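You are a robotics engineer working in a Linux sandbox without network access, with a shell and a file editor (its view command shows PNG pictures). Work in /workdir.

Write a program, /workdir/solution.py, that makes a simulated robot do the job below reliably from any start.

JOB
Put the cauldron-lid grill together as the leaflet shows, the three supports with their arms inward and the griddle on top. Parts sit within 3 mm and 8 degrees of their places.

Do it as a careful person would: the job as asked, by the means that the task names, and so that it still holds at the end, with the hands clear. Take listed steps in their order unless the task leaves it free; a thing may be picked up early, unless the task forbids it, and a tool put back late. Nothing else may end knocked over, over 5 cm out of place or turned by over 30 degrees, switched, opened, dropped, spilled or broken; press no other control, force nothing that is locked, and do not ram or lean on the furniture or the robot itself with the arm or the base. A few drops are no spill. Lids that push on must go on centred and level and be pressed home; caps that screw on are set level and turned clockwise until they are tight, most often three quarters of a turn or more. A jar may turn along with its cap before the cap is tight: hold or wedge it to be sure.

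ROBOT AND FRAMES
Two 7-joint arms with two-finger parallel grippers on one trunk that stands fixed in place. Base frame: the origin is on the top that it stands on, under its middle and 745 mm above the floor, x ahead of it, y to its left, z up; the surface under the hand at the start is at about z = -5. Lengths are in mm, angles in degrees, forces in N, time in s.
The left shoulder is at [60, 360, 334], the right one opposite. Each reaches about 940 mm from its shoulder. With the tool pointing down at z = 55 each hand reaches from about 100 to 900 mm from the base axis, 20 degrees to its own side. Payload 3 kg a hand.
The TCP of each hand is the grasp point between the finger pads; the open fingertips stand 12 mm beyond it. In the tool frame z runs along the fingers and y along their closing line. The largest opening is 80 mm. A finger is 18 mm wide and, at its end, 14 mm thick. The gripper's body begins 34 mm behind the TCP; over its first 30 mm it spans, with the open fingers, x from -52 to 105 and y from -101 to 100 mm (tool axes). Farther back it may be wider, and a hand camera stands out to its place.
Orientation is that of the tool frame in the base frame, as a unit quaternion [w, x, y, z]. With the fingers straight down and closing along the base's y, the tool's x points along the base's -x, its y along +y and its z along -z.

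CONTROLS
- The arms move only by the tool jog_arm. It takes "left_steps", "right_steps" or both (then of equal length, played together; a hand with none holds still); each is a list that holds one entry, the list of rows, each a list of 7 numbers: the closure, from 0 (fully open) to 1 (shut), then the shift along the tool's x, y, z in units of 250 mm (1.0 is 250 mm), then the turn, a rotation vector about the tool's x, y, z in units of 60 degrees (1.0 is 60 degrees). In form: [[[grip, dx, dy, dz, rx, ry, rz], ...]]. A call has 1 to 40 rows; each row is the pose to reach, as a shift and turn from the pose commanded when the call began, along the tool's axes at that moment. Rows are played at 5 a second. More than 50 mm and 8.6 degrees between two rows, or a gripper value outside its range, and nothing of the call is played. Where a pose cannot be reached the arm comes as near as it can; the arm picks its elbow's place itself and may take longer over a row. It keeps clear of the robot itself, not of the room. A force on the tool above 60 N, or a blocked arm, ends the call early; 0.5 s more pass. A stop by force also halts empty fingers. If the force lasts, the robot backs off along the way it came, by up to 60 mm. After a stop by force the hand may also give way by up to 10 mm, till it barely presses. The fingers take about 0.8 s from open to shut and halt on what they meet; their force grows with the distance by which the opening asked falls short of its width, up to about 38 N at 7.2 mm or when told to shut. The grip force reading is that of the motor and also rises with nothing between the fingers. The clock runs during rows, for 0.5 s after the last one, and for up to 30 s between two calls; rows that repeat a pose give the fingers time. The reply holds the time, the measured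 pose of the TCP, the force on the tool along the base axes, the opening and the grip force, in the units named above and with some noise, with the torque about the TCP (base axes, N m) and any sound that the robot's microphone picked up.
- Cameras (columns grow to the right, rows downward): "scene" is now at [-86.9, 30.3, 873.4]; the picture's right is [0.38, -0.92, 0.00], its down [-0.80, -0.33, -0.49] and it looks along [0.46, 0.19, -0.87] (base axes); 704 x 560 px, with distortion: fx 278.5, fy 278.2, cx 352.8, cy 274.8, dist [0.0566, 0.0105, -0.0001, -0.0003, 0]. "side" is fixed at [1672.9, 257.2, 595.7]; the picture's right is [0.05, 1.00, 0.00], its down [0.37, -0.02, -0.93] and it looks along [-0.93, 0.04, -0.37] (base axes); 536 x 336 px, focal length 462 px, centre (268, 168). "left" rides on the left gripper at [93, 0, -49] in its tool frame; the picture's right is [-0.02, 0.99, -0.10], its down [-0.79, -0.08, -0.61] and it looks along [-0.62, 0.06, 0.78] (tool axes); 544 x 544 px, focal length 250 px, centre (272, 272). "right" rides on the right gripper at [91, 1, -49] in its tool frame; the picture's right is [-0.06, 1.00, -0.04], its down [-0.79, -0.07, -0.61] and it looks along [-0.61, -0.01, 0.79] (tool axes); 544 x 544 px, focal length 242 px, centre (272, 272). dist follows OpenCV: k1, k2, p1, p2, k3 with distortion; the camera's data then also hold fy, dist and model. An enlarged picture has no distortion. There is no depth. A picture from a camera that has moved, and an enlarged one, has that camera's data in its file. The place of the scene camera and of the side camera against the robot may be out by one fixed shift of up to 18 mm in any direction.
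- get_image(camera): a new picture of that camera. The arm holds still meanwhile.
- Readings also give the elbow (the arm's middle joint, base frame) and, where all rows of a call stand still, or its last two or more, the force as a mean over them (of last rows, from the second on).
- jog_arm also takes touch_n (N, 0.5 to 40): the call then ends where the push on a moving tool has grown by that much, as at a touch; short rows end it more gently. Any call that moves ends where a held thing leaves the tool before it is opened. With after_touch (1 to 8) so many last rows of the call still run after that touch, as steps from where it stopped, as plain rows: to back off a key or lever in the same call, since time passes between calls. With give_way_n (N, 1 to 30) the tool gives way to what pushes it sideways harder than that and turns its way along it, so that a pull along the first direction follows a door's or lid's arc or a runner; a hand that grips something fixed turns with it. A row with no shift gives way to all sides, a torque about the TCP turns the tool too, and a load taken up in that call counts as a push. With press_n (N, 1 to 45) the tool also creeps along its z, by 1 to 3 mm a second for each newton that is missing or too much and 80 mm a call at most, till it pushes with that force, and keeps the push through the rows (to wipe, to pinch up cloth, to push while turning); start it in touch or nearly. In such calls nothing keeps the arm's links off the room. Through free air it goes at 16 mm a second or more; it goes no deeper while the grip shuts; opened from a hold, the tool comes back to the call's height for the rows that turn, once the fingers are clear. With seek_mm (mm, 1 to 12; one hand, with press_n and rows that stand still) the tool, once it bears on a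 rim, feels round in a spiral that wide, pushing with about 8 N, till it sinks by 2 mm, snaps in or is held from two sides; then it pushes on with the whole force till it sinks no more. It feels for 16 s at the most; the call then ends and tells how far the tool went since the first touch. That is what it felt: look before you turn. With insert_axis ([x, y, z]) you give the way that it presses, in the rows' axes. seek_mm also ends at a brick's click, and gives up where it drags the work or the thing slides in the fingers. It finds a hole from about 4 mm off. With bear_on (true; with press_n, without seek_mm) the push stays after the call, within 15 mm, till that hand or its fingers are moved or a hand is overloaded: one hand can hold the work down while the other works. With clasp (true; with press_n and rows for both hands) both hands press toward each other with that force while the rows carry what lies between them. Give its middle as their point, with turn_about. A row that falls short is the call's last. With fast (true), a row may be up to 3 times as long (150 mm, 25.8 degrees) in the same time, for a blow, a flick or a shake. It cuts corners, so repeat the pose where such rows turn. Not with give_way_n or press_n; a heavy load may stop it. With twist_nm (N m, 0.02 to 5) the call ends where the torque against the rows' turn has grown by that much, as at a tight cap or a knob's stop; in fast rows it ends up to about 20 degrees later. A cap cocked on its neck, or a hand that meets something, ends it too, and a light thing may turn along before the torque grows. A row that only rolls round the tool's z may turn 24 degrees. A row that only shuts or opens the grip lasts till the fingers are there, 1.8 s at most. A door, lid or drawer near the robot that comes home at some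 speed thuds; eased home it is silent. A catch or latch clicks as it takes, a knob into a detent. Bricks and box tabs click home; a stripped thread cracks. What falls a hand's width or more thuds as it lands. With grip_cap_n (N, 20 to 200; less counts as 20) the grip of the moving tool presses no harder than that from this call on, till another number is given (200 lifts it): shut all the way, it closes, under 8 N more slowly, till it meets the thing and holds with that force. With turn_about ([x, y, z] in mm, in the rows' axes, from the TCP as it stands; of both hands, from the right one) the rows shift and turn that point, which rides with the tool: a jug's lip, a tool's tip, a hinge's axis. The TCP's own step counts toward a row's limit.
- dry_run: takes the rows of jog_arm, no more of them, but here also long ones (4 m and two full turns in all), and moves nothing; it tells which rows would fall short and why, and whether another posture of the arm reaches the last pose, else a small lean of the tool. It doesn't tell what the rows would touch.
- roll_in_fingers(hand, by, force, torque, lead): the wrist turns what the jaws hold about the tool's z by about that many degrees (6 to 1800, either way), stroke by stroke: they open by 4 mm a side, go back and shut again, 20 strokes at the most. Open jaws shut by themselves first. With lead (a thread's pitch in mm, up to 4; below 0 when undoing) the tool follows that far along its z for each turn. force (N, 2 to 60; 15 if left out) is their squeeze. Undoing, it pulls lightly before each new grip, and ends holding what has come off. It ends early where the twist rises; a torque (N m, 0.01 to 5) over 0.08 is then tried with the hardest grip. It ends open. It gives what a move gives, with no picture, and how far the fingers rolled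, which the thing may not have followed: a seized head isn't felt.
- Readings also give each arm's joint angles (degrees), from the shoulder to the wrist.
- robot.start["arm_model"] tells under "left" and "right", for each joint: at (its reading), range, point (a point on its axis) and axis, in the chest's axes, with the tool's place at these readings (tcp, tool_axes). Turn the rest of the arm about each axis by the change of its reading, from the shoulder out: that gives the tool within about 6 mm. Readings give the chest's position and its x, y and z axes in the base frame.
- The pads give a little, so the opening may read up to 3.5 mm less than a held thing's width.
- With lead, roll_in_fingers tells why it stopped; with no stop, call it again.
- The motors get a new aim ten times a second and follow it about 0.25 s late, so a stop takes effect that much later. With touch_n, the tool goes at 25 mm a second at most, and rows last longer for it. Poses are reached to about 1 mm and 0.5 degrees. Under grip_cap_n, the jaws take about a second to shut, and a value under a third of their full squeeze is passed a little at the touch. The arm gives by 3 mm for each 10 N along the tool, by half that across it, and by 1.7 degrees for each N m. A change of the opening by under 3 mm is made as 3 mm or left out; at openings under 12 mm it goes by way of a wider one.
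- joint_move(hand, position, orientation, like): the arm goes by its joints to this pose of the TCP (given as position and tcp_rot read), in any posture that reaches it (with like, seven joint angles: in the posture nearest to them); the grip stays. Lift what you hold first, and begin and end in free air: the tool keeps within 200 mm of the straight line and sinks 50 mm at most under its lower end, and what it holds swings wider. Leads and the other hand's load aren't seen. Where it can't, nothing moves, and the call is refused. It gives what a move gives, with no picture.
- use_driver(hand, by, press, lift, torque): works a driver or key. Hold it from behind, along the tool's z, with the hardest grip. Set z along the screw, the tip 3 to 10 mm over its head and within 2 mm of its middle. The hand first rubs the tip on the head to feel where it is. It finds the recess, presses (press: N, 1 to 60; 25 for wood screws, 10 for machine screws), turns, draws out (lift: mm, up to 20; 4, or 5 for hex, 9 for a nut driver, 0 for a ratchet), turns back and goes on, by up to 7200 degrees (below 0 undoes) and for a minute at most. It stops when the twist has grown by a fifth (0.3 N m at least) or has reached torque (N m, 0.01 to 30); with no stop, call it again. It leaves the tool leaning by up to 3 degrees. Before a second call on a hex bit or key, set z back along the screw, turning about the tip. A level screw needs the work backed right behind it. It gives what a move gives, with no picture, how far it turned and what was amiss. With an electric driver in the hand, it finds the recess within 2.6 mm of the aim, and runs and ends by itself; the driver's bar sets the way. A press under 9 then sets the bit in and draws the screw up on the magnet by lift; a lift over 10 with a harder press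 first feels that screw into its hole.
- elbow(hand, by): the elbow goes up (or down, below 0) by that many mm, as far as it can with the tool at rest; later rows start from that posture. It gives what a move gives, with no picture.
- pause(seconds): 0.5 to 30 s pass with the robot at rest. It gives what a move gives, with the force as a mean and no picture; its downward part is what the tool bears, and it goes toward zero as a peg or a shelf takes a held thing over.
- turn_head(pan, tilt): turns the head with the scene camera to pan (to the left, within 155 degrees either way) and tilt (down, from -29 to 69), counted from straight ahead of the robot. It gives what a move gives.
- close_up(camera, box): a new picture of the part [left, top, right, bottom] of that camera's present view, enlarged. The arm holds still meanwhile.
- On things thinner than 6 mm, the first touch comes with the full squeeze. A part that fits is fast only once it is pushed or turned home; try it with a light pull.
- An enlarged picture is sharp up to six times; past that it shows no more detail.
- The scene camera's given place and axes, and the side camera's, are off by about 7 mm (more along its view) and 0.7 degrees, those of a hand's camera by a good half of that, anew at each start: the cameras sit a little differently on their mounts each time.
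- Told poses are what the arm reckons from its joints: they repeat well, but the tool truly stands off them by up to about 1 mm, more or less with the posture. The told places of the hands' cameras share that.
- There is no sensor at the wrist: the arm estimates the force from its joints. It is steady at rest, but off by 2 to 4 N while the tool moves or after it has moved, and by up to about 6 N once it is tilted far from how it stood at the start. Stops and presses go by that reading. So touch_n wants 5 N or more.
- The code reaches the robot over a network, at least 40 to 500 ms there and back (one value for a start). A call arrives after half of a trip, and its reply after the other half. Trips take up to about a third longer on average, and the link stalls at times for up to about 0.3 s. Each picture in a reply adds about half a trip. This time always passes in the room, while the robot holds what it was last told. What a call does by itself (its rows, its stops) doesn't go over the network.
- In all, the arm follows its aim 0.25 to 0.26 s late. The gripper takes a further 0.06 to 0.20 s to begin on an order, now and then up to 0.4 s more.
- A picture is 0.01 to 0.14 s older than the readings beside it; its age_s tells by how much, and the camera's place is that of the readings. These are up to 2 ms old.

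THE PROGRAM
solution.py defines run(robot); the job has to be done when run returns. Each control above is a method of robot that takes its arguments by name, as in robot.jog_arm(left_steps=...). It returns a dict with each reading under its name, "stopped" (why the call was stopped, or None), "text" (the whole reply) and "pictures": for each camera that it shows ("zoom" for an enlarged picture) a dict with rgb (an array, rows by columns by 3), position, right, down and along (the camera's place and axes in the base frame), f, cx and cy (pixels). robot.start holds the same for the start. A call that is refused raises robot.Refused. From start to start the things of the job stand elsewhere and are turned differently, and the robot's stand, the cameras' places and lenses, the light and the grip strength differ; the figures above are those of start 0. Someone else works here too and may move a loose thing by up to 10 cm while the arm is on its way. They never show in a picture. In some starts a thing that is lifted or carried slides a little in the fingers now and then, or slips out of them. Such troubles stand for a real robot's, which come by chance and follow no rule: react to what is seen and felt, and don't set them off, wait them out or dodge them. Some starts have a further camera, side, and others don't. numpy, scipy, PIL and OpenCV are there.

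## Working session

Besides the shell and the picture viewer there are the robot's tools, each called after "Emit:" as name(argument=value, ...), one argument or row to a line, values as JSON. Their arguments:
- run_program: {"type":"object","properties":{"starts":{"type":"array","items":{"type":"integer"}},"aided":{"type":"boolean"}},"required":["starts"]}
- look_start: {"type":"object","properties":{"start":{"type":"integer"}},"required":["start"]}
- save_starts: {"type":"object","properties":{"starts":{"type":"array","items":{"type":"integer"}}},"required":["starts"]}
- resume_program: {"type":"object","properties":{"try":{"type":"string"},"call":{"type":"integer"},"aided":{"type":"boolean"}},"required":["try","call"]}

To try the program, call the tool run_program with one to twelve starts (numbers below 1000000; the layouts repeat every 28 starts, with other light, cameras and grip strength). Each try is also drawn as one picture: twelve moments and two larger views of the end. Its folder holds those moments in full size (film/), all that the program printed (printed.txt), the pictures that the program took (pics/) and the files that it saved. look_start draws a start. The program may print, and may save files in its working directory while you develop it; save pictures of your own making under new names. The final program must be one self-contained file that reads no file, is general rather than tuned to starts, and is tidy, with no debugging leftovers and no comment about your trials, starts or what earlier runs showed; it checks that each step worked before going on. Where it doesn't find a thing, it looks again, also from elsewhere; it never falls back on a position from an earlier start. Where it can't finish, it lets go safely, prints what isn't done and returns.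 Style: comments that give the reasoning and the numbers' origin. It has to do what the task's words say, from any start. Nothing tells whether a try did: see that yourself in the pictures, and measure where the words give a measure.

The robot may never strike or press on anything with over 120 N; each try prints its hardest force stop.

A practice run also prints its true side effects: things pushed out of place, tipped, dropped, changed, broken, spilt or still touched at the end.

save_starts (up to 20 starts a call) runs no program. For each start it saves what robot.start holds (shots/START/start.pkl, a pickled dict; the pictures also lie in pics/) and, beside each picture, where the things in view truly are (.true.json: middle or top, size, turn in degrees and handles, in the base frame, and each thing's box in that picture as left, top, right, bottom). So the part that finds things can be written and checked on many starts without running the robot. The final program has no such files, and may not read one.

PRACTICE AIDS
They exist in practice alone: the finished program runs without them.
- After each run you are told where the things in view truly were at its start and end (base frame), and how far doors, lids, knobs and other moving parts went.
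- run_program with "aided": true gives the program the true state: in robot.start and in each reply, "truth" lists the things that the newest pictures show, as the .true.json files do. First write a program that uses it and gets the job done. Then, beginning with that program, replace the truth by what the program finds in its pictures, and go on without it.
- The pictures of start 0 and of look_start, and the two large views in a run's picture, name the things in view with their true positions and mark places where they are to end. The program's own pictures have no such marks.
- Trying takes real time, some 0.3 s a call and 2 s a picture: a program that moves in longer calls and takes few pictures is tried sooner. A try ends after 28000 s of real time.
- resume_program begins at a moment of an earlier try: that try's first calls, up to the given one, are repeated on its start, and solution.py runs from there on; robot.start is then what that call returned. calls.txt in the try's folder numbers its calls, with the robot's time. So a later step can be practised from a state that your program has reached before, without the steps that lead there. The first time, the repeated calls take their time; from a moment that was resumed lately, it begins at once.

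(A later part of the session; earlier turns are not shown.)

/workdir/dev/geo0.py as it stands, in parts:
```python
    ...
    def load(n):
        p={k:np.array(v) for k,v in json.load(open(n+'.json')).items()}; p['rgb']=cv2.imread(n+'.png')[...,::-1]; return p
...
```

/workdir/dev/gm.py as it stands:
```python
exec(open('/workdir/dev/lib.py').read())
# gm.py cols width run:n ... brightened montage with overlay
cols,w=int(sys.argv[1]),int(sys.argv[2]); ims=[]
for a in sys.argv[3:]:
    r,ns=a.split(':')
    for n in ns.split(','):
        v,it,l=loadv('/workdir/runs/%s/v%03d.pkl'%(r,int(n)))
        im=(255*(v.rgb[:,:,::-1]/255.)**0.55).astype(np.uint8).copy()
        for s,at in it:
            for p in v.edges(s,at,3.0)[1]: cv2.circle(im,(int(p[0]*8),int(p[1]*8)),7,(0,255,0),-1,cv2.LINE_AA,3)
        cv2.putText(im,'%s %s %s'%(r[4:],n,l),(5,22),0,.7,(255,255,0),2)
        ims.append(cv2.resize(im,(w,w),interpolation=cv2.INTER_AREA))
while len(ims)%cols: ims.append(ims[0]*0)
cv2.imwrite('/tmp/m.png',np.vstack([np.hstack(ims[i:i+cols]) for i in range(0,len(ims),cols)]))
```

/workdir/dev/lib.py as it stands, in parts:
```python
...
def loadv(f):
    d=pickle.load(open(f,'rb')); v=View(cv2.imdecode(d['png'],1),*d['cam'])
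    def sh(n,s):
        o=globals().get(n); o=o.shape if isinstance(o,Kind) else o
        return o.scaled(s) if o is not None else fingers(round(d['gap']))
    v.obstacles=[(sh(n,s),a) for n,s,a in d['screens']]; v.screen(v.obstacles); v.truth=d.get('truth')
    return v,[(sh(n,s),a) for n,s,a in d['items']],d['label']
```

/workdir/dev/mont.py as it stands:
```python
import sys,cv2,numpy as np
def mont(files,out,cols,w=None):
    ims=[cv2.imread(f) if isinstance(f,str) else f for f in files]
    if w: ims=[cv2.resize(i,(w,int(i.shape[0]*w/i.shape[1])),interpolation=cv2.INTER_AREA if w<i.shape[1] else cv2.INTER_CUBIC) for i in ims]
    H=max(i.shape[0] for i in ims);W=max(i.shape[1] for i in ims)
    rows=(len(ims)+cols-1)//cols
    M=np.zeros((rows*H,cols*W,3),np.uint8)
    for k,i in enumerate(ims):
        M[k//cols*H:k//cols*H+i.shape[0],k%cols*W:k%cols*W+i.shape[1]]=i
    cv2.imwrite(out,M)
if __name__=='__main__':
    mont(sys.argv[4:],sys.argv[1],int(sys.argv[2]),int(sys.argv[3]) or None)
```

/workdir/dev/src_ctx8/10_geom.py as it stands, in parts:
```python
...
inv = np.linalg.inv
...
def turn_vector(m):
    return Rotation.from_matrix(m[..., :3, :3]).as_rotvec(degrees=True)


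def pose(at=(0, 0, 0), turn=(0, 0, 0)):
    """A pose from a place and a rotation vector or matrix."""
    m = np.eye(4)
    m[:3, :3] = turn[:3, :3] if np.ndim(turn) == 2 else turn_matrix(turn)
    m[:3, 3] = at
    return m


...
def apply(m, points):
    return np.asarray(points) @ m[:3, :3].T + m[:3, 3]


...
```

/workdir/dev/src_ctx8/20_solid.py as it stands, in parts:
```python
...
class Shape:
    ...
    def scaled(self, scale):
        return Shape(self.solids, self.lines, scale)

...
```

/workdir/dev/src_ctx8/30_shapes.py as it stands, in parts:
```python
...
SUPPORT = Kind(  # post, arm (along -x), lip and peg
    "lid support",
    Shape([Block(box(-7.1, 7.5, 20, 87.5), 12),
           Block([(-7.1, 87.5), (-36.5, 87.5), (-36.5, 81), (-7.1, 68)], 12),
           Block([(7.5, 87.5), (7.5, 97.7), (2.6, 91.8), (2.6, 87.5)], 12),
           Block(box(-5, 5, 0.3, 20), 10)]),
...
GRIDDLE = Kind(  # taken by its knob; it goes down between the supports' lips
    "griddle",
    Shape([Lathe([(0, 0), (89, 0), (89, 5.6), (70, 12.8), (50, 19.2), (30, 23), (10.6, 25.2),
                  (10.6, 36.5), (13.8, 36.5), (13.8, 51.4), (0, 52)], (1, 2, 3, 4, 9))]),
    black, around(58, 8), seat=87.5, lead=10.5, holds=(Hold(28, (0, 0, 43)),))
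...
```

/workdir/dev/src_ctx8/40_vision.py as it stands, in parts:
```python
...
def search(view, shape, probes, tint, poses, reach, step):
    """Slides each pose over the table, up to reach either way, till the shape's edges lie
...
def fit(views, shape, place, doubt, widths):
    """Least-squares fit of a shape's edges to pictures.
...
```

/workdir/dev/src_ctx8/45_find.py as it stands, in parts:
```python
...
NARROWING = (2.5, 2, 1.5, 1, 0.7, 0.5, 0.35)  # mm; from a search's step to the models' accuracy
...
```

```bash
cd /workdir && sed -n 319,362p runs/038_start225/printed.txt | cut -c1-170; echo; sed -n 412,427p runs/038_start225/printed.txt | cut -c1-140
```

```text
[ 591]     r n4 ->[ 99.7  92.7 195.5] err [-0.5 -0.1  0.6] rot 0.2 gap 79.8 F [ 0. -0.  0.]   
[ 591]     travel right [ 47.  -4.  38. 145.   4.  38.  82.]
[ 593]     r n4 ->[ 99.3  92.3 350. ] err [ 0.3  0.  -0.2] rot 0.1 gap 79.8 F [ 0. -2. -0.]   
[ 597]     r n27 ->[168.2  64.3 350. ] err [0.3 0.9 0. ] rot 0.2 gap 79.8 F [ 2. -0.  0.]   
[ 598]     r n4 ->[168.2  64.3 195.5] err [-0.8 -0.4  0. ] rot 0.3 gap 79.8 F [ 1. -2. -1.]   
[ 598]     travel right [ 63.  -6.  13. 148.   2.  38. -46.]
[ 600]   find lid support [54, 55] [1.24, 1.27] 1.26 [137.7 104.4   2.7] tilt 3; 0.30 [113.3 119.5   0.9] tilt 4; off [ 0. -1. -1.]
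[ 605]     r n4 ->[167.7  63.4 350. ] err [-0.   0.1  0.1] rot 0.2 gap 79.8 F [-1. -0. -0.]   
[ 606]  plan lid support right cost 66.8 width 11.7 pitch 28 yaw 132 seat [-74.38 -42.94   0.  ] [  -0.   -0. -150.]
[ 607]     r n7 ->[139.4 102.7 350. ] err [0.5 0.4 0.2] rot 0.4 gap 79.8 F [ 1. -1. -1.]   
[ 608]     r n4 ->[139.4 102.7 221.2] err [-0.1  0.4 -0.8] rot 0.4 gap 79.8 F [-0.  1. -1.]   
[ 608]     travel right [ 64.   6.  22. 128. -21.  67. -33.]
[ 610]     r n4 ->[141.8 100.2 131.1] err [-0.6 -0.   0.5] rot 0.3 gap 30.0 F [-1. -1.  1.] T  
[ 611]   fit pick [56] found 0.87 [ 0.52 -0.24 -0.54] [-0.    0.   -0.05] like 1.36
[ 612]     r n1 ->[141.7 100.6 115.6] err [ 0.1 -0.4  0.1] rot 0.3 gap 30.0 F [ 1. -1.  1.] T  
[ 614]     r n10 ->[139.9 102.4  70.6] err [-0.3  0.8  0.2] rot 0.2 gap 30.0 F [ 0. -1. -0.] T  
[ 615]     r n1 ->[139.6 103.2  70.8] err [ 0.1 -0.1 -0.1] rot 0.1 gap 11.8 F [-0. -1. -0.]   
[ 617]     r n5 ->[140.7 102.1  95.7] err [ 0.3 -0.1  0. ] rot 0.0 gap 11.8 F [-0.  0.  0.]   
[ 620]     r n6 ->[141.  102.  230.5] err [-0.6 -0.4  0.5] rot 0.0 gap 11.8 F [-0. -1. -1.]   
[ 621]     r n2 ->[141.  102.  230.5] err [ 0.8 -0.6 -0.3] rot 0.0 gap 11.8 F [ 0. -1. -2.]   
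[ 622]   held lid support 57 first 0.84 best 0.84 [-0.37 -0.22 -0.04] [-0.08  0.97  0.12]
[ 624]     r n1 ->[141.6 101.3 231.8] err [-0.   0.6 -0.5] rot 0.2 gap 11.8 F [ 0. -1. -2.]   
[ 629]     r n17 ->[321.3 112.9 231.4] err [-0.5  0.1  0.1] rot 0.2 gap 11.8 F [-0. -0. -1.]   
[ 635]     r n18 ->[518.  125.  231.6] err [-0.1 -1.  -0.4] rot 0.4 gap 11.8 F [-0. -1. -2.]   
[ 636]   held lid support 58 first 0.81 best 0.81 [ 0.12 -0.05  0.23] [0.03 1.1  0.07]
[ 637]   fit sight_body [59] found 0.75 [-0.97 -0.02 -0.1 ] [ 0.   -0.03 -0.05] 
[ 639]     r n1 ->[517.5 124.1 231.4] err [ 0.3  0.  -0.1] rot 0.1 gap 11.8 F [-0. -1. -2.]   
[ 640]     r n2 ->[517.1 124.9 230.9] err [0.7 0.7 0.4] rot 0.6 gap 11.8 F [ 0. -1. -2.]   
[ 645]     r n4 ->[517.1 124.9 144.9] err [-0.1 -0.3 -0.3] rot 0.2 gap 11.8 F [ 2. -1. -2.] T  
[ 646]   held lid support 60 first 0.81 best 0.81 [ 0.46  0.05 -0.02] [-0.11  0.57  0.24]
[ 647]   fit aim [61] found 0.78 [ 0.24 -0.24  0.02] [ 0.  0. -0.] 
[ 649]     r n3 ->[517.8 124.5 132.7] err [ 0.4  0.3 -0.3] rot 0.6 gap 11.8 F [-0. -2. -2.] T  
[ 651]     r n1 ->[517.8 124.5 128.7] err [ 0.  -0.  -0.1] rot 0.2 gap 11.8 F [ 0. -2. -2.] T  
[ 652]     r n1 ->[517.8 124.5 126.7] err [-0.1  0.2  0. ] rot 0.2 gap 11.8 F [ 1. -2. -3.] T  
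[ 655]     r n4 ->[517.8 124.5 120.7] err [-0.1  0.4  4. ] rot 0.3 gap 11.8 F [-1. -0. -0.] T stopped in row 4 (right hand): TOUCH 
[ 655]   lowered False [ 0.1  0.1 15.6]
[ 658]     r n1 ->[517.8 124.5 144.7] err [-0.1 -0.5  0. ] rot 0.3 gap 11.8 F [-0. -1. -2.] T  
[ 658]   held lid support 62 first 0.82 best 0.82 [0.1 0.  0. ] [-0.02  0.26  0.06]
[ 659]   fit aim [63] found 0.77 [ 0.5  -0.13  0.03] [ 0.  0. -0.] 
[ 661]     r n3 ->[518.1 124.6 132.7] err [-0.3  0.9  0.2] rot 0.3 gap 11.8 F [-0. -2. -2.] T  
[ 663]     r n1 ->[518.1 124.6 128.7] err [ 0.3 -0.4 -0.5] rot 0.3 gap 11.8 F [ 0. -0. -2.] T  
[ 664]     r n1 ->[518.1 124.6 126.7] err [ 0.1 -0.2  0.3] rot 0.4 gap 11.8 F [ 0. -0. -2.] T  
[ 667]     r n4 ->[518.1 124.6 120.7] err [ 0.8 -0.4  4. ] rot 0.3 gap 11.8 F [ 0. -0. -2.] T stopped in row 4 (right hand): TOUCH 
[ 667]   lowered False [ 0.6 -0.1 15.7]

[ 741]     r n5 ->[520.7 124.  231.8] err [ 0.4 -1.3 -0.4] rot 0.0 gap 11.8 F [ 0. -1. -1.]   
[ 747]     r n17 ->[338.6 113.5 231.7] err [0.2 0.3 1.3] rot 0.3 gap 11.8 F [ 2. -1. -2.]   
[ 753]     r n18 ->[139.  103.5 232.1] err [-0.  -0.3  0.4] rot 0.3 gap 11.8 F [-0. -1. -0.]   
[ 759]     r n6 ->[139.  103.5 106.1] err [ 0.4 -0.  -0.3] rot 0.4 gap 11.8 F [-1.  0. -1.] T  
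[ 760]   held lid support 76 first 0.78 best 0.78 [-0.82 -0.08 -0.24] [ 0.14 -1.83 -0.25]
[ 762]     r n3 ->[140.4 101.9  94.2] err [-0.8  0.7  0.4] rot 0.6 gap 11.8 F [ 0.  0. -2.] T  
[ 763]     r n1 ->[140.3 102.1  90.2] err [ 0.3 -0.8 -0.4] rot 0.3 gap 11.8 F [ 0. -0. -1.] T  
[ 764]     r n1 ->[140.2 102.1  88.2] err [0.2 0.2 0.4] rot 0.6 gap 11.8 F [-0. -0. -2.] T  
[ 767]     r n5 ->[140.  102.4  82.2] err [-0.2 -0.1 -0.7] rot 0.2 gap 11.8 F [ 2. -2. -1.] T  
[ 769]     r n5 ->[139.5 102.9  70.1] err [-0.  -0.5  0.9] rot 0.3 gap 11.8 F [ 2. -2.  0.] T  
[ 769]   lowered True [-0.  -0.7  0.4]
[ 771]     r n1 ->[139.5 102.4  71. ] err [ 0.1  0.3 -0.8] rot 0.0 gap 29.8 F [-0. -1.  1.]   
[ 771]     r n4 ->[136.4 106.3  81.2] err [-0.   0.2  0.9] rot 0.0 gap 29.8 F [ 1. -1.  0.]   
[ 772]     r n3 ->[127.6 115.8 112.3] err [ 0.  -0.4 -0.6] rot 0.0 gap 29.8 F [ 0. -1.  0.]   
Trying again: the lid support doesn't go down into its place.
[ 773]     r n6 ->[127.6 115.4 350. ] err [0.1 0.5 0.2] rot 0.2 gap 29.8 F [-0.  0.  1.]   
```

```bash
cd /workdir && sed -n 396,449p runs/038_start113/printed.txt | grep -v "dry run" | cut -c1-150; echo ...; sed -n 512,550p runs/038_start113/printed.txt | grep -E "plan|held|lowered|fit" | cut -c1-150
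```

```text
[ 727]     r n3 ->[577.3  95.2 450. ] err [-0.1 -0.8  0.2] rot 0.3 gap 79.4 F [ 2. -2. -1.]   
[ 736]     l n5 ->[536.6 430.8 152.7] err [ 0.2 -0.9  0.2] rot 0.5 gap 80.2 F [-0. -0.  1.]   
[ 736]     travel left [ -7.   6.  -1. 141.   1.  33.  -9.]
[ 737]     l n5 ->[536.7 429.8 350. ] err [-0.6 -0.4  0.4] rot 0.2 gap 80.2 F [-1. -0.  0.]   
[ 740]     l n5 ->[602.6 466.9 152.7] err [ 0.1  0.4 -0.3] rot 0.3 gap 80.2 F [-0. -1.  0.]   
[ 740]     travel left [  -4.   16.   -7.  126.    3.   38. -133.]
[ 742]   find griddle [71, 72] [0.82, 0.97] 0.90 [578.7 428.7   4. ] tilt 0; 0.20 [584.4 448.6   5.4] tilt 4; off [-0.  1. -1.]
[ 747]     l n5 ->[603.  467.7 350. ] err [-0.4 -0.7  1. ] rot 0.3 gap 80.2 F [-0.  1.  0.]   
[ 747]  plan griddle left cost 1.9 width 27.3 pitch -0 yaw -120 seat [ 0.   -0.   85.31] [   0.    0. -165.]
[ 749]     l n2 ->[435.1 151.9 284. ] err [0.3 0.5 0.4] rot 0.3 gap 80.2 F [-1.  1.  2.]   
[ 749]     travel left [  28.  -17.    0.  145.    0.   52. -124.]
[ 749]   fit sight_body [73] found 0.76 [-0.39  1.61 -1.09] [ 0.01 -0.02 -0.72] 
[ 750]     l n2 ->[435.9 152.3 350. ] err [-0.4  0.2  0.1] rot 0.2 gap 80.2 F [-0.  1. -1.]   
[ 752]     l n4 ->[578.5 429.  198.9] err [-0.  -0.2 -0. ] rot 0.4 gap 80.2 F [ 1. -2.  0.]   
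[ 752]     travel left [  -6.    6.   -1.  132.    1.   41. -129.]
[ 754]     l n4 ->[578.5 429.  108.9] err [ 0.1 -0.1  0.4] rot 0.3 gap 44.8 F [-0. -1.  1.] T  
[ 755]   fit pick [74] found 0.66 [ 0.08 -0.24  0.31] [ 0.01  0.02 -0.  ] like 1.15
[ 756]     l n1 ->[578.6 428.7  94.2] err [-0.8  0.3 -0.1] rot 0.4 gap 44.8 F [1. 1. 3.] T  
[ 757]     l n9 ->[578.6 428.7  49.2] err [ 0.5 -0.1  0.6] rot 0.5 gap 44.8 F [-1.  0.  2.] T  
[ 758]     l n1 ->[579.1 428.6  49.8] err [0.  0.  0.1] rot 0.0 gap 26.6 F [-1. -0.  2.]   
[ 759]     l n5 ->[579.1 428.6  74.9] err [-0.2  0.3 -0.4] rot 0.0 gap 26.6 F [-0. -1. -6.]   
[ 761]     l n6 ->[578.9 428.9 211. ] err [ 0.   0.  -0.1] rot 0.0 gap 26.6 F [ 2. -1. -5.]   
[ 762]     l n2 ->[578.9 428.9 211. ] err [ 0.1  0.  -0.5] rot 0.0 gap 26.6 F [ 1. -1. -5.]   
[ 762]   held griddle 75 first 0.62 best 0.62 [-0.34 -0.33 -0.23] [ 0.54 -0.52  0.  ]
[ 763]     l n1 ->[579.6 428.8 210.8] err [-0.5  0.1 -0.3] rot 0.2 gap 26.6 F [ 1. -1. -5.]   
[ 766]     l n13 ->[435.2 153.4 210.4] err [-0.   1.   2.1] rot 0.2 gap 26.6 F [-1.  0. -8.]   
[ 771]   held griddle 76 first 0.55 best 0.56 [ 0.9   0.03 -0.02] [ 0.   -0.71 -0.  ]
[ 774]     l n1 ->[435.5 154.2 212.1] err [-1.5  0.4  0.5] rot 0.3 gap 26.6 F [-1.  1. -7.]   
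[ 775]     l n2 ->[434.4 153.  210.6] err [ 0.6 -0.1 -0.7] rot 0.1 gap 26.6 F [-2.  1. -5.]   
[ 776]     l n1 ->[434.4 153.  203.5] err [-0.2 -0.2  0.4] rot 0.1 gap 26.6 F [ 1. -1. -6.] T  
[ 781]   held griddle 77 first 0.55 best 0.57 [ 0.06 -0.   -0.  ] [-0.  0. -0.]
[ 785]     l n3 ->[434.4 153.  191.5] err [-0.2  0.2 -0.5] rot 0.5 gap 26.6 F [ 1. -2. -2.] T  
[ 785]     l n1 ->[434.4 153.  187.5] err [-0.1  0.   0.5] rot 0.1 gap 26.6 F [-1.  0. -4.] T  
[ 786]     l n1 ->[434.4 153.  185.5] err [-0.1 -0.1 -0.1] rot 0.1 gap 26.6 F [-0. -1. -5.] T  
[ 788]     l n4 ->[434.4 153.  179.5] err [ 0.6 -0.4  1.6] rot 0.7 gap 26.6 F [-1. -1. -2.] T  
[ 791]     l n4 ->[434.4 153.  172.8] err [-0.3  0.2  6.4] rot 0.3 gap 26.6 F [ 1.  0. -5.] T stopped in row 3 (left hand): TOUCH 
[ 793]     l n3 ->[434.4 153.  172.8] err [0.1 0.5 6.7] rot 0.3 gap 26.6 F [-1. -2. -5.] T stopped in row 3 (left hand): TOUCH 
[ 793]   lowered False [0.  0.5 6.2]
[ 795]     l n2 ->[434.4 153.  203.5] err [-0.8 -0.9  0.3] rot 0.5 gap 26.6 F [ 1. -2. -8.] T  
[ 800]   held griddle 78 first 0.52 best 0.56 [-0.48  0.08 -0.01] [-0.22  3.02  0.  ]
[ 804]     l n3 ->[434.8 153.2 191.5] err [-0.3  0.4 -0.6] rot 0.4 gap 26.6 F [-1. -1. -4.] T  
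[ 805]     l n1 ->[434.8 153.2 187.5] err [0.7 0.5 0.5] rot 0.2 gap 26.6 F [-1.  0. -6.] T  
[ 806]     l n1 ->[434.8 153.2 185.5] err [-0.7 -0.1  0.5] rot 0.3 gap 26.6 F [-0. -2. -4.] T  
[ 808]     l n5 ->[434.8 153.2 179.5] err [ 0.3 -0.6  1.8] rot 0.8 gap 26.6 F [-2. -0. -3.] T  
[ 811]     l n4 ->[434.8 153.2 172.8] err [ 0.5 -0.   7.2] rot 0.4 gap 26.6 F [ 1.  1. -4.] T stopped in row 3 (left hand): TOUCH 
[ 813]     l n4 ->[434.8 153.2 172.8] err [ 0.4 -0.3  7.1] rot 0.2 gap 26.6 F [-0.  0. -4.] T stopped in row 4 (left hand): TOUCH 
[ 813]   lowered False [ 0.4 -0.4  6.6]
[ 816]     l n1 ->[434.8 153.2 203.5] err [-0.4 -0.2 -0.4] rot 0.5 gap 26.6 F [-1.  1. -4.] T  
[ 821]   held griddle 79 first 0.55 best 0.55 [-1.12 -0.14  0.04] [-0.28  3.3   0.02]
[ 826]     l n3 ->[436.1 154.  191.4] err [-0.5  0.7 -0.4] rot 0.3 gap 26.6 F [-1. -1. -6.] T  
[ 827]     l n1 ->[436.1 154.  187.4] err [-0.1  0.4  0.3] rot 0.3 gap 26.6 F [-1. -2. -6.] T  
[ 827]     l n1 ->[436.1 154.  185.4] err [-0.4 -0.5  0.5] rot 0.4 gap 26.6 F [-0.  1. -7.] T  
[ 830]     l n5 ->[436.1 154.  179.4] err [ 0.7 -0.6  2.1] rot 0.1 gap 26.6 F [ 1. -1. -3.] T stopped in row 5 (left hand): TOUCH 
[ 830]   lowered False [ 0.6 -0.7  8.3]
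...
[ 980]  plan griddle left cost 1.6 width 27.3 pitch -0 yaw -30 seat [ 0.    0.   85.31] [  -0.    0. -165.]
[ 983]   fit sight_body [88] found 0.74 [-0.11  0.3   0.63] [ 0.01  0.03 -0.07] 
[ 989]   fit pick [89] found 0.68 [0.35 0.36 0.56] [ 0.   -0.01  0.  ] like 1.05
[1001]   held griddle 90 first 0.60 best 0.60 [-0.13 -0.37  0.59] [-0.24  0.16  0.  ]
[1008]   held griddle 91 first 0.62 best 0.62 [0.1  0.01 0.03] [-0.01 -0.09 -0.  ]
[1011]   held griddle 92 first 0.62 best 0.62 [0.01 0.01 0.  ] [ 0.01 -0.   -0.  ]
[1019]   lowered True [0.5 0.1 0.2]
```

```bash
cd /workdir
python3 dev/gm.py 4 400 038_start113:73,75,76,77,78,90,92 038_start225:60 >/dev/null 2>&1; ls -la /tmp/m.png
```

```text
-rw-r--r-- 1 agent agent 1659188 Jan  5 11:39 /tmp/m.png
```

View /tmp/m.png

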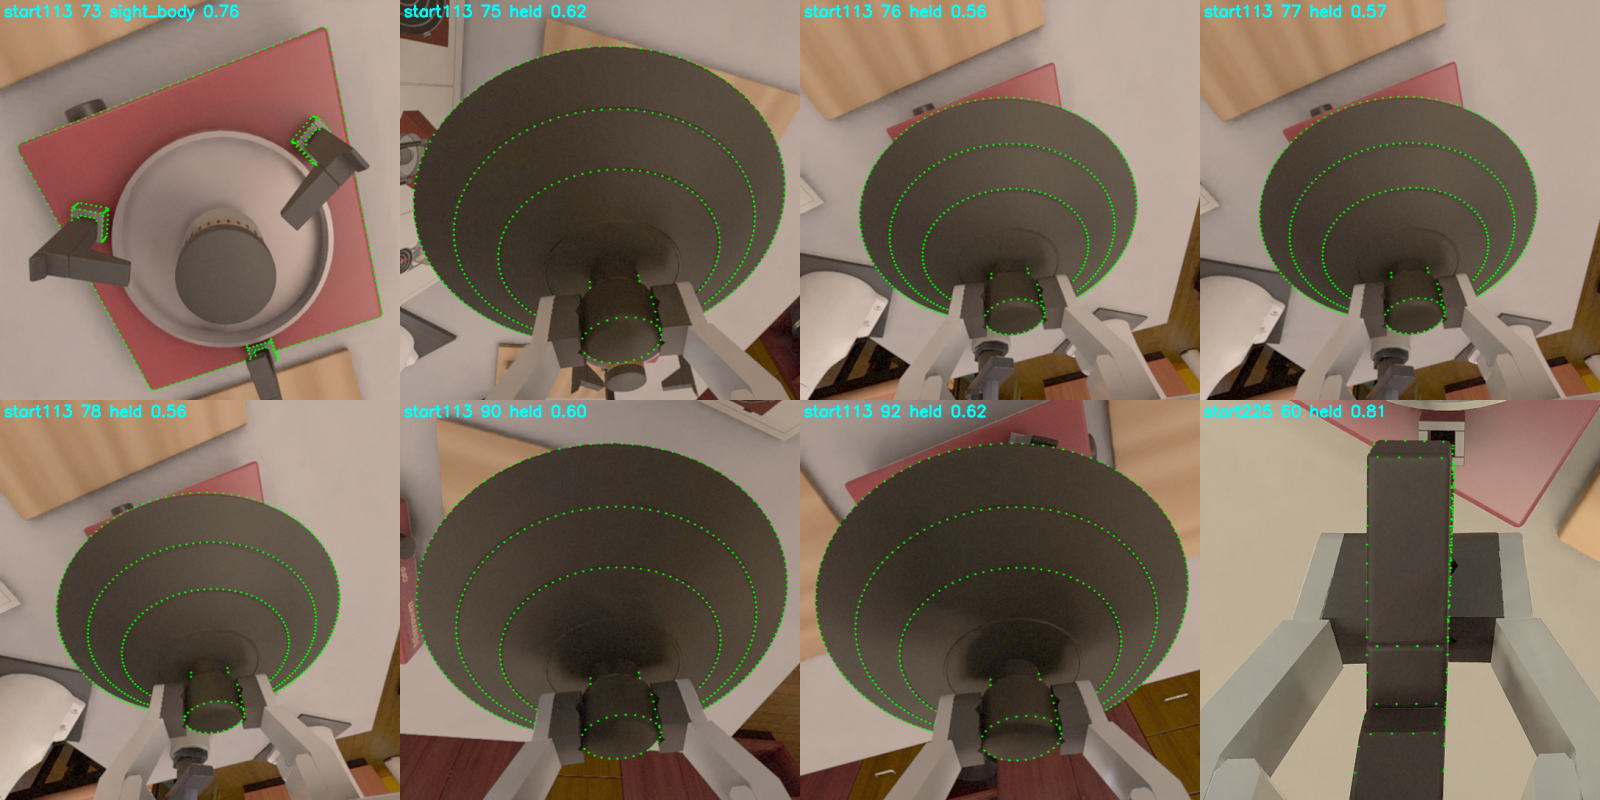

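```bash
cd /workdir && cat > dev/t19.py <<'E'
"""Per insertion in dev logs: grasp, summed in-hand corrections before the first lowering, failed lowerings."""
import glob,re,sys,numpy as np,collections
rows=[]
for f in sorted(glob.glob('/workdir/runs/0*_start*/printed.txt')):
    run=int(f.split('/')[-2][:3])
    if run<int(sys.argv[1]) or run>int(sys.argv[2]): continue
    cur=None
    for l in open(f):
        m=re.search(r' plan (.*) (left|right) cost \S+ width (\S+) pitch (\S+) yaw (\S+)',l)
        if m: cur=dict(f=f.split('/')[-2],kind=m[1],w=float(m[3]),pitch=float(m[4]),d=np.zeros(6),fails=0,ok=None,views=[],found=[]); rows.append(cur)
        m=re.search(r'held .* (\d+) first \S+ best (\S+) \[(.*)\] \[(.*)\]',l)
        if m and cur and cur['ok'] is None and not cur['fails']:
            cur['d']+=np.array((m[3]+' '+m[4]).split(),float); cur['views'].append(int(m[1])); cur['found'].append(float(m[2]))
        if cur and cur['ok'] is None:
            if 'lowered False' in l: cur['fails']+=1
            if 'lowered True' in l: cur['ok']=True
            if 'SETBACK' in l: cur['ok']=False
rows=[r for r in rows if r['ok'] or r['fails']]
if __name__=='__main__':
    for k in dict.fromkeys(r['kind'] for r in rows):
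        print(k,sorted(collections.Counter(r['fails'] for r in rows if r['kind']==k).items()))
    for r in rows:
        if r['fails']>=2: print(r['f'],r['kind'],'w',r['w'],'pitch',r['pitch'],'fails',r['fails'],r['d'].round(1),r['views'])
E
python3 dev/t19.py 24 38
```

```text
drip pan [(0, 55)]
burner head [(0, 46), (1, 2), (8, 15)]
flame ring [(0, 46), (1, 1)]
burner cap [(0, 45), (1, 1), (3, 1), (8, 5)]
lid support [(0, 129), (1, 4), (3, 1), (8, 1)]
griddle [(0, 43), (1, 3), (3, 1), (8, 1)]
025_start102 lid support w 11.5 pitch -10.0 fails 3 [-0.1 -0.2 -0.2 -0.1  0.   0.1] [56, 57, 59]
028_start108 burner cap w 60.1 pitch 20.0 fails 8 [-0.1 -0.2  0.3  0.4 -0.2  0.2] [55, 56, 58]
028_start108 burner cap w 60.1 pitch 20.0 fails 8 [ 0.7 -0.2  0.2  0.3 -5.5  0.1] [78, 79, 81]
028_start108 burner cap w 60.1 pitch 20.0 fails 8 [  1.7  -0.2   2.4  -0.2 -12.2  -0.1] [103, 104, 106]
028_start108 burner cap w 60.1 pitch 20.0 fails 8 [ 1.1  0.2 -0.1  1.8 -3.8  0.8] [126, 127, 129]
028_start108 burner cap w 60.1 pitch 20.0 fails 8 [-0.4 -0.4  0.3 -0.3 -0.3 -0.1] [149, 150, 152]
028_start113 burner cap w 55.6 pitch -0.0 fails 3 [-0.2 -0.6 -1.  -0.2  0.5  0. ] [36, 37, 39]
028_start113 griddle w 27.3 pitch -0.0 fails 3 [ 0.7 -0.4  0.3  0.2 -1.6  0. ] [83, 84, 85]
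032_start1 burner head w 52.8 pitch -10.0 fails 8 [ 2.1 -0.5 -1.5 -0.1 -3.1  0. ] [36, 37, 38, 39, 41]
032_start1 burner head w 52.8 pitch -0.0 fails 8 [-0.2  0.  -0.3 -0.4  0.2 -0. ] [62, 63, 65]
032_start1 burner head w 52.8 pitch -0.0 fails 8 [ 0.5  0.  -0.3 -0.2  0.3  0. ] [85, 86, 88]
032_start1 burner head w 52.8 pitch -0.0 fails 8 [-0.2  0.  -0.2  0.5 -0.5  0. ] [108, 109, 111]
032_start1 burner head w 52.8 pitch -0.0 fails 8 [ 0.5  0.1 -0.6 -0.3  0.4 -0. ] [131, 132, 134]
032_start3 burner head w 56.2 pitch -0.0 fails 8 [-0.5 -0.2  0.2 -0.2  0.3  0. ] [35, 36, 38]
032_start3 burner head w 56.2 pitch 28.0 fails 8 [-0.8 -0.4  0.5 -0.2 -0.5 -0.1] [60, 61, 63]
032_start3 burner head w 56.2 pitch 20.0 fails 8 [-0.8 -0.3  0.2 -0.1 -0.4 -0. ] [83, 84, 86]
032_start3 burner head w 56.2 pitch 20.0 fails 8 [-1.1 -0.3  0.5  0.2 -0.6  0. ] [106, 107, 109]
032_start6 burner head w 54.6 pitch -20.0 fails 8 [ 0.4 -0.  -0.1 -0.1 -0.2  0. ] [31, 32, 34]
032_start6 burner head w 54.6 pitch 28.0 fails 8 [ 0.4  0.1  0.6  0.1 -0.3  0. ] [54, 55, 57]
032_start6 burner head w 54.6 pitch -10.0 fails 8 [ 0.5  0.1 -0.1  0.2 -0.2 -0. ] [77, 78, 80]
032_start6 burner head w 54.6 pitch 28.0 fails 8 [ 0.8  0.   0.4  0.2 -0.8  0.1] [100, 101, 103]
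032_start6 burner head w 54.6 pitch -28.0 fails 8 [ 0.8 -0.  -0.7  0.1 -0.7 -0. ] [131, 132, 134]
032_start7 burner head w 52.6 pitch -0.0 fails 8 [ 0.3  0.2  0.1 -0.5 -0.   0.4] [33, 34, 35, 36, 38]
038_start113 griddle w 27.3 pitch -0.0 fails 8 [ 0.6 -0.3 -0.2  0.5 -1.2  0. ] [75, 76, 77]
038_start225 lid support w 11.7 pitch 28.0 fails 8 [ 0.2 -0.2  0.2 -0.2  2.6  0.4] [57, 58, 60]
```

```bash
cd /workdir && grep -n "def loadv" -A14 dev/lib.py && cat > dev/t20.py <<'E'
"""Replays the in-hand fits with the pivot held (tight) and free (loose)."""
import glob,re,sys,os,pickle
sys.path.insert(0,'/workdir/dev')
from lib import *
out=[]
for f in sorted(glob.glob('/workdir/runs/0*_start*/printed.txt')):
    d=os.path.dirname(f); run=int(d.split('/')[-1][:3])
    if run not in (24,25,28,31,38): continue
    cur=None
    for l in open(f):
        m=re.search(r' plan (.*) (left|right) cost \S+ width (\S+) pitch (\S+)',l)
        if m: cur=dict(f=d.split('/')[-1],kind=m[1],w=float(m[3]),pitch=float(m[4]),fails=0,ok=None,held=None,seq=[]); out.append(cur)
        m=re.search(r'held .* (\d+) first \S+ best (\S+) \[(.*)\] \[(.*)\]',l)
        if m and cur and cur['ok'] is None and not cur['fails'] and cur['kind'] in ('lid support','griddle'):
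            v,e=loadv('%s/v%03d.pkl'%(d,int(m[1])))[:2]
            raw=pickle.load(open('%s/v%03d.pkl'%(d,int(m[1])),'rb'))
            tool=raw['screens'][0][2]; _,sc,a=raw['items'][0]
            shape=(SUPPORT if cur['kind']=='lid support' else GRIDDLE).shape.scaled(sc)
            if cur['held'] is None:
                x=np.array((m[3]+' '+m[4]).split(),float); cur['held']=inv(pose(x[:3],x[3:]))@inv(tool)@a
            held=cur['held']; r=[]
            for doubt in ([3,.5,3,.5,.05,.5],[3,.5,3,.5,5,.5]):
                fo,at=fit([v],shape,lambda x:tool@pose(x[:3],x[3:])@held,doubt,(3,*NARROWING,.25))
                D=inv(tool)@at@inv(held); r.append((fo,turn_vector(D)[1],(inv(held)@inv(tool)@at)[:3,3]))
            cur['seq'].append((int(m[1]),r,(inv(held)@inv(tool)@a)[:3,3]))
            cur['eye']=apply(inv(a),v.camera[:3,3])
        if cur and cur['ok'] is None:
            if 'lowered False' in l: cur['fails']+=1
            if 'lowered True' in l: cur['ok']=True
            if 'SETBACK' in l: cur['ok']=False
pickle.dump([c for c in out if c['seq']],open('/tmp/t20.pkl','wb'))
E
time python3 dev/t20.py && python3 - <<'E'
import pickle,numpy as np
np.set_printoptions(precision=1,suppress=True)
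o=pickle.load(open('/tmp/t20.pkl','rb'))
for name,sel in (('support arm side',lambda c:c['kind']!='griddle' and c['eye'][0]<-30),('support back side',lambda c:c['kind']!='griddle' and c['eye'][0]>30),('support across',lambda c:c['kind']!='griddle' and abs(c['eye'][0])<=30),('griddle',lambda c:c['kind']=='griddle')):
    cs=[c for c in o if sel(c)]
    print('==',name,len(cs),'fails',[c['fails'] for c in cs if c['fails']])
    P=np.array([(c['seq'][-1][1][1][1],c['seq'][-1][1][1][0]-c['seq'][-1][1][0][0]) for c in cs])
    print(' |pivot| quantiles',np.quantile(abs(P[:,0]),[.5,.75,.9,1]).round(2))
    for c in cs:
        n,(t,l),old=c['seq'][-1]
        if abs(l[1])>0.7 or c['fails'] or l[0]-t[0]>0.03: print('  ',c['f'],n,'pitch %.0f fails %d tight %.2f %s loose %.2f piv %.1f %s used %s'%(c['pitch'],c['fails'],t[0],t[2],l[0],l[1],l[2],old))
E
```

```text
32:def loadv(f):
33-    d=pickle.load(open(f,'rb')); v=View(cv2.imdecode(d['png'],1),*d['cam'])
34-    def sh(n,s):
35-        o=globals().get(n); o=o.shape if isinstance(o,Kind) else o
36-        return o.scaled(s) if o is not None else fingers(round(d['gap']))
37-    v.obstacles=[(sh(n,s),a) for n,s,a in d['screens']]; v.screen(v.obstacles); v.truth=d.get('truth')
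38-    return v,[(sh(n,s),a) for n,s,a in d['items']],d['label']
== support arm side 61 fails [3, 1, 8]
 |pivot| quantiles [0.3 0.5 0.7 2.1]
   024_start21 49 pitch -0 fails 0 tight 0.71 [1.  0.2 0.2] loose 0.75 piv 0.4 [0.1 0.2 0.2] used [0.1 0.2 0.2]
   025_start102 59 pitch -10 fails 3 tight 0.71 [ 0.2 -0.1  0.2] loose 0.71 piv -0.0 [ 0.1 -0.1  0.2] used [ 0.  -0.   0.2]
   028_start112 72 pitch -0 fails 0 tight 0.72 [ 1.  -0.3  0.2] loose 0.74 piv -0.9 [ 1.5 -0.3  0.3] used [ 1.5 -0.3  0.3]
   028_start116 59 pitch -0 fails 0 tight 0.70 [0.1 0.2 1.2] loose 0.73 piv 1.1 [-1.4  0.2  0.9] used [-1.4  0.2  0.9]
   031_start108 59 pitch -0 fails 0 tight 0.73 [ 0.7  0.2 -0.1] loose 0.73 piv 0.7 [ 0.3  0.2 -0.3] used [ 0.4  0.2 -0.3]
   031_start122 67 pitch 28 fails 1 tight 0.83 [-0.3 -0.2  0.4] loose 0.83 piv -1.3 [ 1.6 -0.2  0.6] used [ 1.7 -0.1  0.6]
   031_start123 50 pitch -0 fails 0 tight 0.09 [0.3 0.3 1.1] loose 0.13 piv -0.9 [0.8 0.3 2.2] used [ -0.8  -0.1 -25.5]
   031_start124 47 pitch -0 fails 0 tight 0.68 [1.2 0.2 0.3] loose 0.72 piv 0.8 [-0.2  0.2  0.3] used [-0.2  0.2  0.2]
   031_start126 47 pitch -0 fails 0 tight 0.76 [-0.   0.   0.7] loose 0.81 piv 0.5 [-0.5  0.   0.6] used [-0.5  0.   0.6]
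   038_start225 60 pitch 28 fails 8 tight 0.78 [ 0.9 -0.2 -0.2] loose 0.81 piv 2.1 [-2.5 -0.2 -0. ] used [-3.4 -0.3  0.1]
== support back side 24 fails [1]
 |pivot| quantiles [0.8 1.2 1.4 4.3]
   024_start14 57 pitch 20 fails 0 tight 0.82 [-0.5 -0.1  0.9] loose 0.75 piv 1.4 [ 1.3 -0.1 -0.7] used [-0.9 -0.1  1. ]
   024_start14 67 pitch -20 fails 0 tight 0.71 [-0.4  0.4  0.1] loose 0.55 piv 4.3 [ 5.6  0.2 -0.1] used [-0.3  0.4  0.1]
   024_start15 59 pitch 20 fails 0 tight 0.65 [-0.4 -0.4  0.4] loose 0.65 piv 0.8 [ 0.4 -0.5  0.1] used [ 1.2 -0.5  0.8]
   024_start25 47 pitch 28 fails 0 tight 0.71 [-0.2  0.3  0.4] loose 0.74 piv 1.0 [1.  0.3 0.1] used [1.  0.3 0.1]
   024_start26 47 pitch 20 fails 0 tight 0.68 [-1.4 -0.1  0.5] loose 0.68 piv 0.7 [-0.7 -0.2  0. ] used [-0.6 -0.3 -0.1]
   024_start26 57 pitch 20 fails 0 tight 0.66 [-0.7 -0.1  0.3] loose 0.70 piv 0.6 [-0.4 -0.1  0.2] used [-0.5 -0.1  0.3]
   024_start6 47 pitch 20 fails 0 tight 0.73 [0.2 0.  1. ] loose 0.73 piv 0.9 [1.2 0.1 0.4] used [1.4 0.1 0.3]
   028_start117 57 pitch 20 fails 0 tight 0.78 [-0.5 -0.3  0.4] loose 0.74 piv 1.3 [ 1.1 -0.1 -1. ] used [-0.5 -0.3  0.3]
   028_start119 51 pitch -0 fails 0 tight 0.75 [0.3 0.  1.2] loose 0.81 piv 1.2 [ 1.2 -0.   0.9] used [ 1.2 -0.   0.9]
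   028_start119 61 pitch 20 fails 0 tight 0.83 [-0.1  0.3 -0. ] loose 0.83 piv 0.8 [ 1.1  0.3 -0.1] used [ 1.1  0.3 -0.1]
   028_start119 71 pitch -0 fails 0 tight 0.75 [0.4 0.1 1. ] loose 0.76 piv 1.1 [1.3 0.1 0.6] used [1.4 0.1 0.7]
   031_start121 74 pitch 10 fails 0 tight 0.75 [-0.7 -0.1  0. ] loose 0.80 piv -0.4 [-1.1 -0.1  0.1] used [-1.1 -0.1  0.1]
   031_start122 47 pitch -0 fails 0 tight 0.76 [-0.5  0.1  0.3] loose 0.69 piv 1.2 [1.2 0.  0.2] used [0.9 0.  0.1]
   031_start123 60 pitch 20 fails 0 tight 0.81 [-0.7 -0.1  0.3] loose 0.77 piv 1.4 [ 0.9 -0.1 -1.2] used [ 0.8 -0.1 -1.3]
   031_start126 57 pitch 20 fails 1 tight 0.82 [-0.8  0.4 -0.1] loose 0.62 piv 3.7 [ 5.3  0.7 -0.8] used [ 5.1  0.8 -0.5]
   031_start126 69 pitch -20 fails 0 tight 0.72 [0.2 0.  0.4] loose 0.76 piv 0.7 [0.5 0.  0.4] used [0.6 0.  0.4]
   038_start113 47 pitch 20 fails 0 tight 0.77 [ 0.  -0.3 -0.2] loose 0.78 piv 1.0 [ 1.  -0.3 -0.7] used [ 1.  -0.3 -0.7]
== support across 10 fails []
 |pivot| quantiles [0.4 0.6 0.9 0.9]
   024_start15 79 pitch -0 fails 0 tight 0.66 [0.8 0.5 0.4] loose 0.65 piv 1.0 [0.8 0.9 0. ] used [0.9 0.9 0.1]
   028_start113 75 pitch -0 fails 0 tight 0.70 [0.8 0.6 0.4] loose 0.67 piv 0.9 [0.7 1.5 0.3] used [0.9 1.5 0.7]
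   028_start117 67 pitch -0 fails 0 tight 0.70 [ 0.1 -0.1  0.2] loose 0.70 piv 0.7 [ 0.  -0.6  0.1] used [ 0.1 -0.8  0.2]
== griddle 34 fails [1, 3, 1, 1, 8]
 |pivot| quantiles [0.5 0.8 1.2 1.9]
   024_start14 77 pitch -10 fails 0 tight 0.55 [ 0.6  0.3 -0.2] loose 0.61 piv -0.6 [ 0.6  0.3 -0.2] used [ 0.6  0.3 -0.2]
   024_start15 93 pitch -0 fails 0 tight 0.53 [-0.1  0.1 -0.2] loose 0.56 piv -0.6 [-0.2  0.1 -0.2] used [-0.2  0.1 -0.2]
   024_start21 79 pitch -0 fails 1 tight 0.60 [ 0.2 -0.1  0.1] loose 0.57 piv -0.6 [ 0.1 -0.  -0. ] used [ 0.2 -0.1 -0. ]
   024_start26 77 pitch 35 fails 0 tight 0.55 [-0.1  0.3 -0.4] loose 0.56 piv 0.9 [-0.5  0.5 -0.3] used [-0.6  0.6 -0.3]
   025_start100 77 pitch -0 fails 0 tight 0.55 [-0.1 -0.1  0.4] loose 0.53 piv -0.8 [0.1 0.2 0.2] used [0.1 0.2 0.2]
   025_start107 86 pitch -0 fails 0 tight 0.52 [-0.3 -0.8 -0.1] loose 0.65 piv -1.0 [-0.4 -0.7  0.1] used [-0.4 -0.7  0.1]
   028_start113 85 pitch -0 fails 3 tight 0.48 [-0.9 -0.7 -0.2] loose 0.57 piv -1.7 [-0.7 -0.3 -0.2] used [-0.7 -0.3 -0.2]
   028_start113 97 pitch -0 fails 1 tight 0.51 [-0.6 -0.4  0.2] loose 0.57 piv -1.4 [-0.2 -0.1  0.1] used [-0.2 -0.1  0.2]
   028_start115 77 pitch -0 fails 0 tight 0.46 [-0.5 -0.6  0.2] loose 0.66 piv -1.1 [-0.6 -0.5  0.5] used [-0.6 -0.5  0.5]
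   028_start116 88 pitch -0 fails 0 tight 0.60 [-0.9 -0.5  0.4] loose 0.67 piv -0.5 [-0.9 -0.4  0.5] used [-0.9 -0.4  0.5]
   028_start117 77 pitch -0 fails 0 tight 0.50 [-0.6 -0.3  0.1] loose 0.56 piv -0.9 [-0.6 -0.3  0.1] used [-0.5 -0.3  0.1]
   028_start119 81 pitch -10 fails 0 tight 0.50 [-0.2 -0.2 -0.1] loose 0.57 piv -0.5 [-0.2 -0.1 -0. ] used [-0.2 -0.1 -0. ]
   031_start108 79 pitch -0 fails 0 tight 0.54 [-0.8 -0.3  0.1] loose 0.64 piv -0.6 [-0.8 -0.3  0.2] used [-0.8 -0.3  0.2]
   031_start120 77 pitch -0 fails 0 tight 0.46 [-0.3 -0.6 -0.2] loose 0.60 piv -1.3 [-0.4 -0.5 -0.1] used [-0.4 -0.5 -0.1]
   031_start121 84 pitch -0 fails 0 tight 0.49 [ 0.1  0.6 -0. ] loose 0.52 piv -1.9 [-0.1  0.4  0. ] used [-0.1  0.4  0.1]
   031_start122 79 pitch -20 fails 1 tight 0.47 [ 0.4 -0.4 -0.1] loose 0.60 piv -0.8 [ 0.4 -0.3  0.1] used [ 0.4 -0.3  0.1]
   031_start124 77 pitch -20 fails 0 tight 0.50 [ 0.1  0.1 -0.1] loose 0.55 piv -0.6 [ 0.1 -0.3 -0.1] used [ 0.1 -0.3 -0.1]
   038_start113 77 pitch -0 fails 8 tight 0.55 [-1.1 -0.3  0.4] loose 0.57 piv -1.2 [-0.8  0.1  0.3] used [-0.8  0.1  0.3]
real	0m39.496s
user	0m37.133s
sys	0m0.497s
```

```bash
cd /workdir
grep -h calibrated runs/038_start113/printed.txt runs/028_start113/printed.txt runs/038_start225/printed.txt | cut -c1-170; python3 - <<'E'
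import pickle,numpy as np,sys
sys.path.insert(0,'/workdir/dev')
from lib import *
np.set_printoptions(precision=2,suppress=True,linewidth=200)
for n in list(range(66,95)):
    d=pickle.load(open('/workdir/runs/038_start113/v%03d.pkl'%n,'rb'))
    if not d['items']: continue
    nm,sc,a=d['items'][0]
    t={x['name']:x for x in d['truth'] or []}
    s=''
    if nm=='GRIDDLE' and 'cauldron lid griddle' in t:
        x=t['cauldron lid griddle']; c=apply(a,[0,0,26*sc]); s='est-true %s'%(c-np.array(x['centre']))+' true %s'%x['centre']
    if nm in('BODY','GRILL','GRIDDLE'): print(n,d['label'],a[:3,3],'up',a[:2,2]*57.3,s)
print([ (k,v) for k,v in t['cauldron lid griddle'].items() if k!='box'])
E
grep -n seated runs/038_start113/printed.txt | tail -5
```

```text
[  61] calibrated left [-0.71  1.4   4.14] [0.26 0.02 0.41] body [434.46 153.22  43.31] [ -0.16  -0.1  131.35] 0.9750
[ 103] calibrated right [-3.94  0.9   8.33] [ 0.25  0.55 -0.12] body [434.86 152.33  43.89] [ -0.36   0.03 132.1 ] 0.9750
[  79] calibrated left [-0.95  0.89  4.78] [0.17 0.11 0.37] body [434.67 153.15  42.59] [ -0.15  -0.05 131.43] 0.9745
[ 131] calibrated right [-4.22 -0.37  8.66] [ 0.08  0.62 -0.13] body [434.9  152.33  43.07] [ -0.23   0.03 132.18] 0.9756
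[  72] calibrated left [-2.09 -0.25  1.43] [ 0.23  0.78 -0.43] body [434.17 152.12  41.67] [ -0.02   0.13 131.77] 0.9758
[ 114] calibrated right [ 0.74 -2.17  9.94] [-0.02 -0.3   0.15] body [434.33 151.88  40.96] [  0.01   0.15 131.85] 0.9760
66 sight_body 0.84 [435.31 151.62  43.73] up [-0.09  0.11] 
68 aim 0.85 [434.92 152.17  43.98] up [-0.1   0.11] 
71 griddle 0.90 [578.72 428.75   3.98] up [-0.27  0.3 ] est-true [-0.4   0.88 -0.67] true [579.0, 428.0, 30.0]
72 griddle 0.90 [578.72 428.75   3.98] up [-0.27  0.3 ] est-true [-0.4   0.88 -0.67] true [579.0, 428.0, 30.0]
73 sight_body 0.76 [434.92 153.22  42.65] up [-0.11  0.1 ] 
74 pick 0.66 [578.8  428.51   4.29] up [-0.26  0.3 ] est-true [-0.32  0.64 -0.36] true [579.0, 428.0, 30.0]
75 held 0.62 [578.98 428.31 165.39] up [0.09 0.29] est-true [-0.98  0.44  0.74] true [580.0, 428.0, 190.0]
76 held 0.56 [435.47 154.13 166.74] up [0.38 0.63] est-true [0.63 0.41 0.09] true [435.0, 154.0, 192.0]
77 held 0.57 [435.07 153.01 158.64] up [-0.34  0.15] est-true [-0.08  1.07 -0.01] true [435.0, 152.0, 184.0]
78 held 0.56 [436.3  153.43 158.28] up [-2.81 -1.42] est-true [0.06 0.8  0.59] true [435.0, 152.0, 183.0]
79 held 0.55 [436.02 153.44 157.52] up [-3.13 -1.17] est-true [-0.36  0.92 -0.17] true [435.0, 152.0, 183.0]
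80 held 0.53 [435.46 153.89 158.53] up [-2.1  -0.37] est-true [-0.47  0.73 -0.14] true [435.0, 153.0, 184.0]
81 held 0.55 [436.4  154.51 157.44] up [-3.55 -1.72] est-true [-0.16  0.75 -0.28] true [435.0, 153.0, 183.0]
82 held 0.54 [436.15 153.98 157.95] up [-3.3  -1.63] est-true [-0.31  0.26  0.25] true [435.0, 153.0, 183.0]
83 held 0.55 [437.9  154.59 157.71] up [-3.7  -1.45] est-true [ 0.26 -0.05  0.  ] true [436.0, 154.0, 183.0]
84 held 0.55 [437.84 154.22 157.5 ] up [-3.64 -1.99] est-true [-0.78  0.34  0.79] true [437.0, 153.0, 182.0]
85 held 0.54 [579.33 425.7   34.7 ] up [1.58 4.4 ] est-true [0.03 0.65 0.96] true [580.0, 427.0, 59.0]
86 griddle 0.95 [579.68 427.83   4.32] up [-0.17  0.14] est-true [-0.4  -0.11 -0.33] true [580.0, 428.0, 30.0]
87 griddle 0.95 [579.68 427.83   4.32] up [-0.17  0.14] est-true [-0.4  -0.11 -0.33] true [580.0, 428.0, 30.0]
88 sight_body 0.74 [434.8  153.53  43.28] up [-0.08  0.09] 
89 pick 0.68 [580.02 428.19   4.88] up [-0.18  0.14] est-true [-0.06  0.25  0.23] true [580.0, 428.0, 30.0]
90 held 0.60 [579.89 427.19 165.52] up [-0.1  0.2] est-true [-0.15  0.28  0.87] true [580.0, 427.0, 190.0]
91 held 0.62 [434.83 154.33 165.35] up [-0.11 -0.15] est-true [-0.22  0.26  0.7 ] true [435.0, 154.0, 190.0]
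92 held 0.62 [435.1  154.73 159.21] up [-0.36  0.21] est-true [-0.06  0.82  0.56] true [435.0, 154.0, 184.0]
93 griddle 0.99 [434.86 153.96 128.59] up [-0.31  0.19] est-true [-0.27  0.05 -0.06] true [435.0, 154.0, 154.0]
94 griddle 0.99 [434.86 153.96 128.59] up [-0.31  0.19] est-true [-0.27  0.05 -0.06] true [435.0, 154.0, 154.0]
[('name', 'cauldron lid griddle'), ('centre', [435.0, 154.0, 154.0]), ('size', [174.0, 174.0, 51.0]), ('yaw', -55.0), ('tilt', 0), ('foot_top_z', [128.0, 179.0])]
238:[ 494]  seated True [0.3 0.8 0. ] tilt 1.8 yaw 0
291:[ 577]  seated True [2.5 0.5 1.3] tilt 4.6 yaw -1
341:[ 652]  seated True [-0.1  0.2  0.5] tilt 0.8 yaw 0
393:[ 723]  seated True [-0.  -0.4  1.3] tilt 3.9 yaw 0
560:[1033]  seated True [ 0.1 -0.3  0. ] tilt 0.2 yaw -165
```

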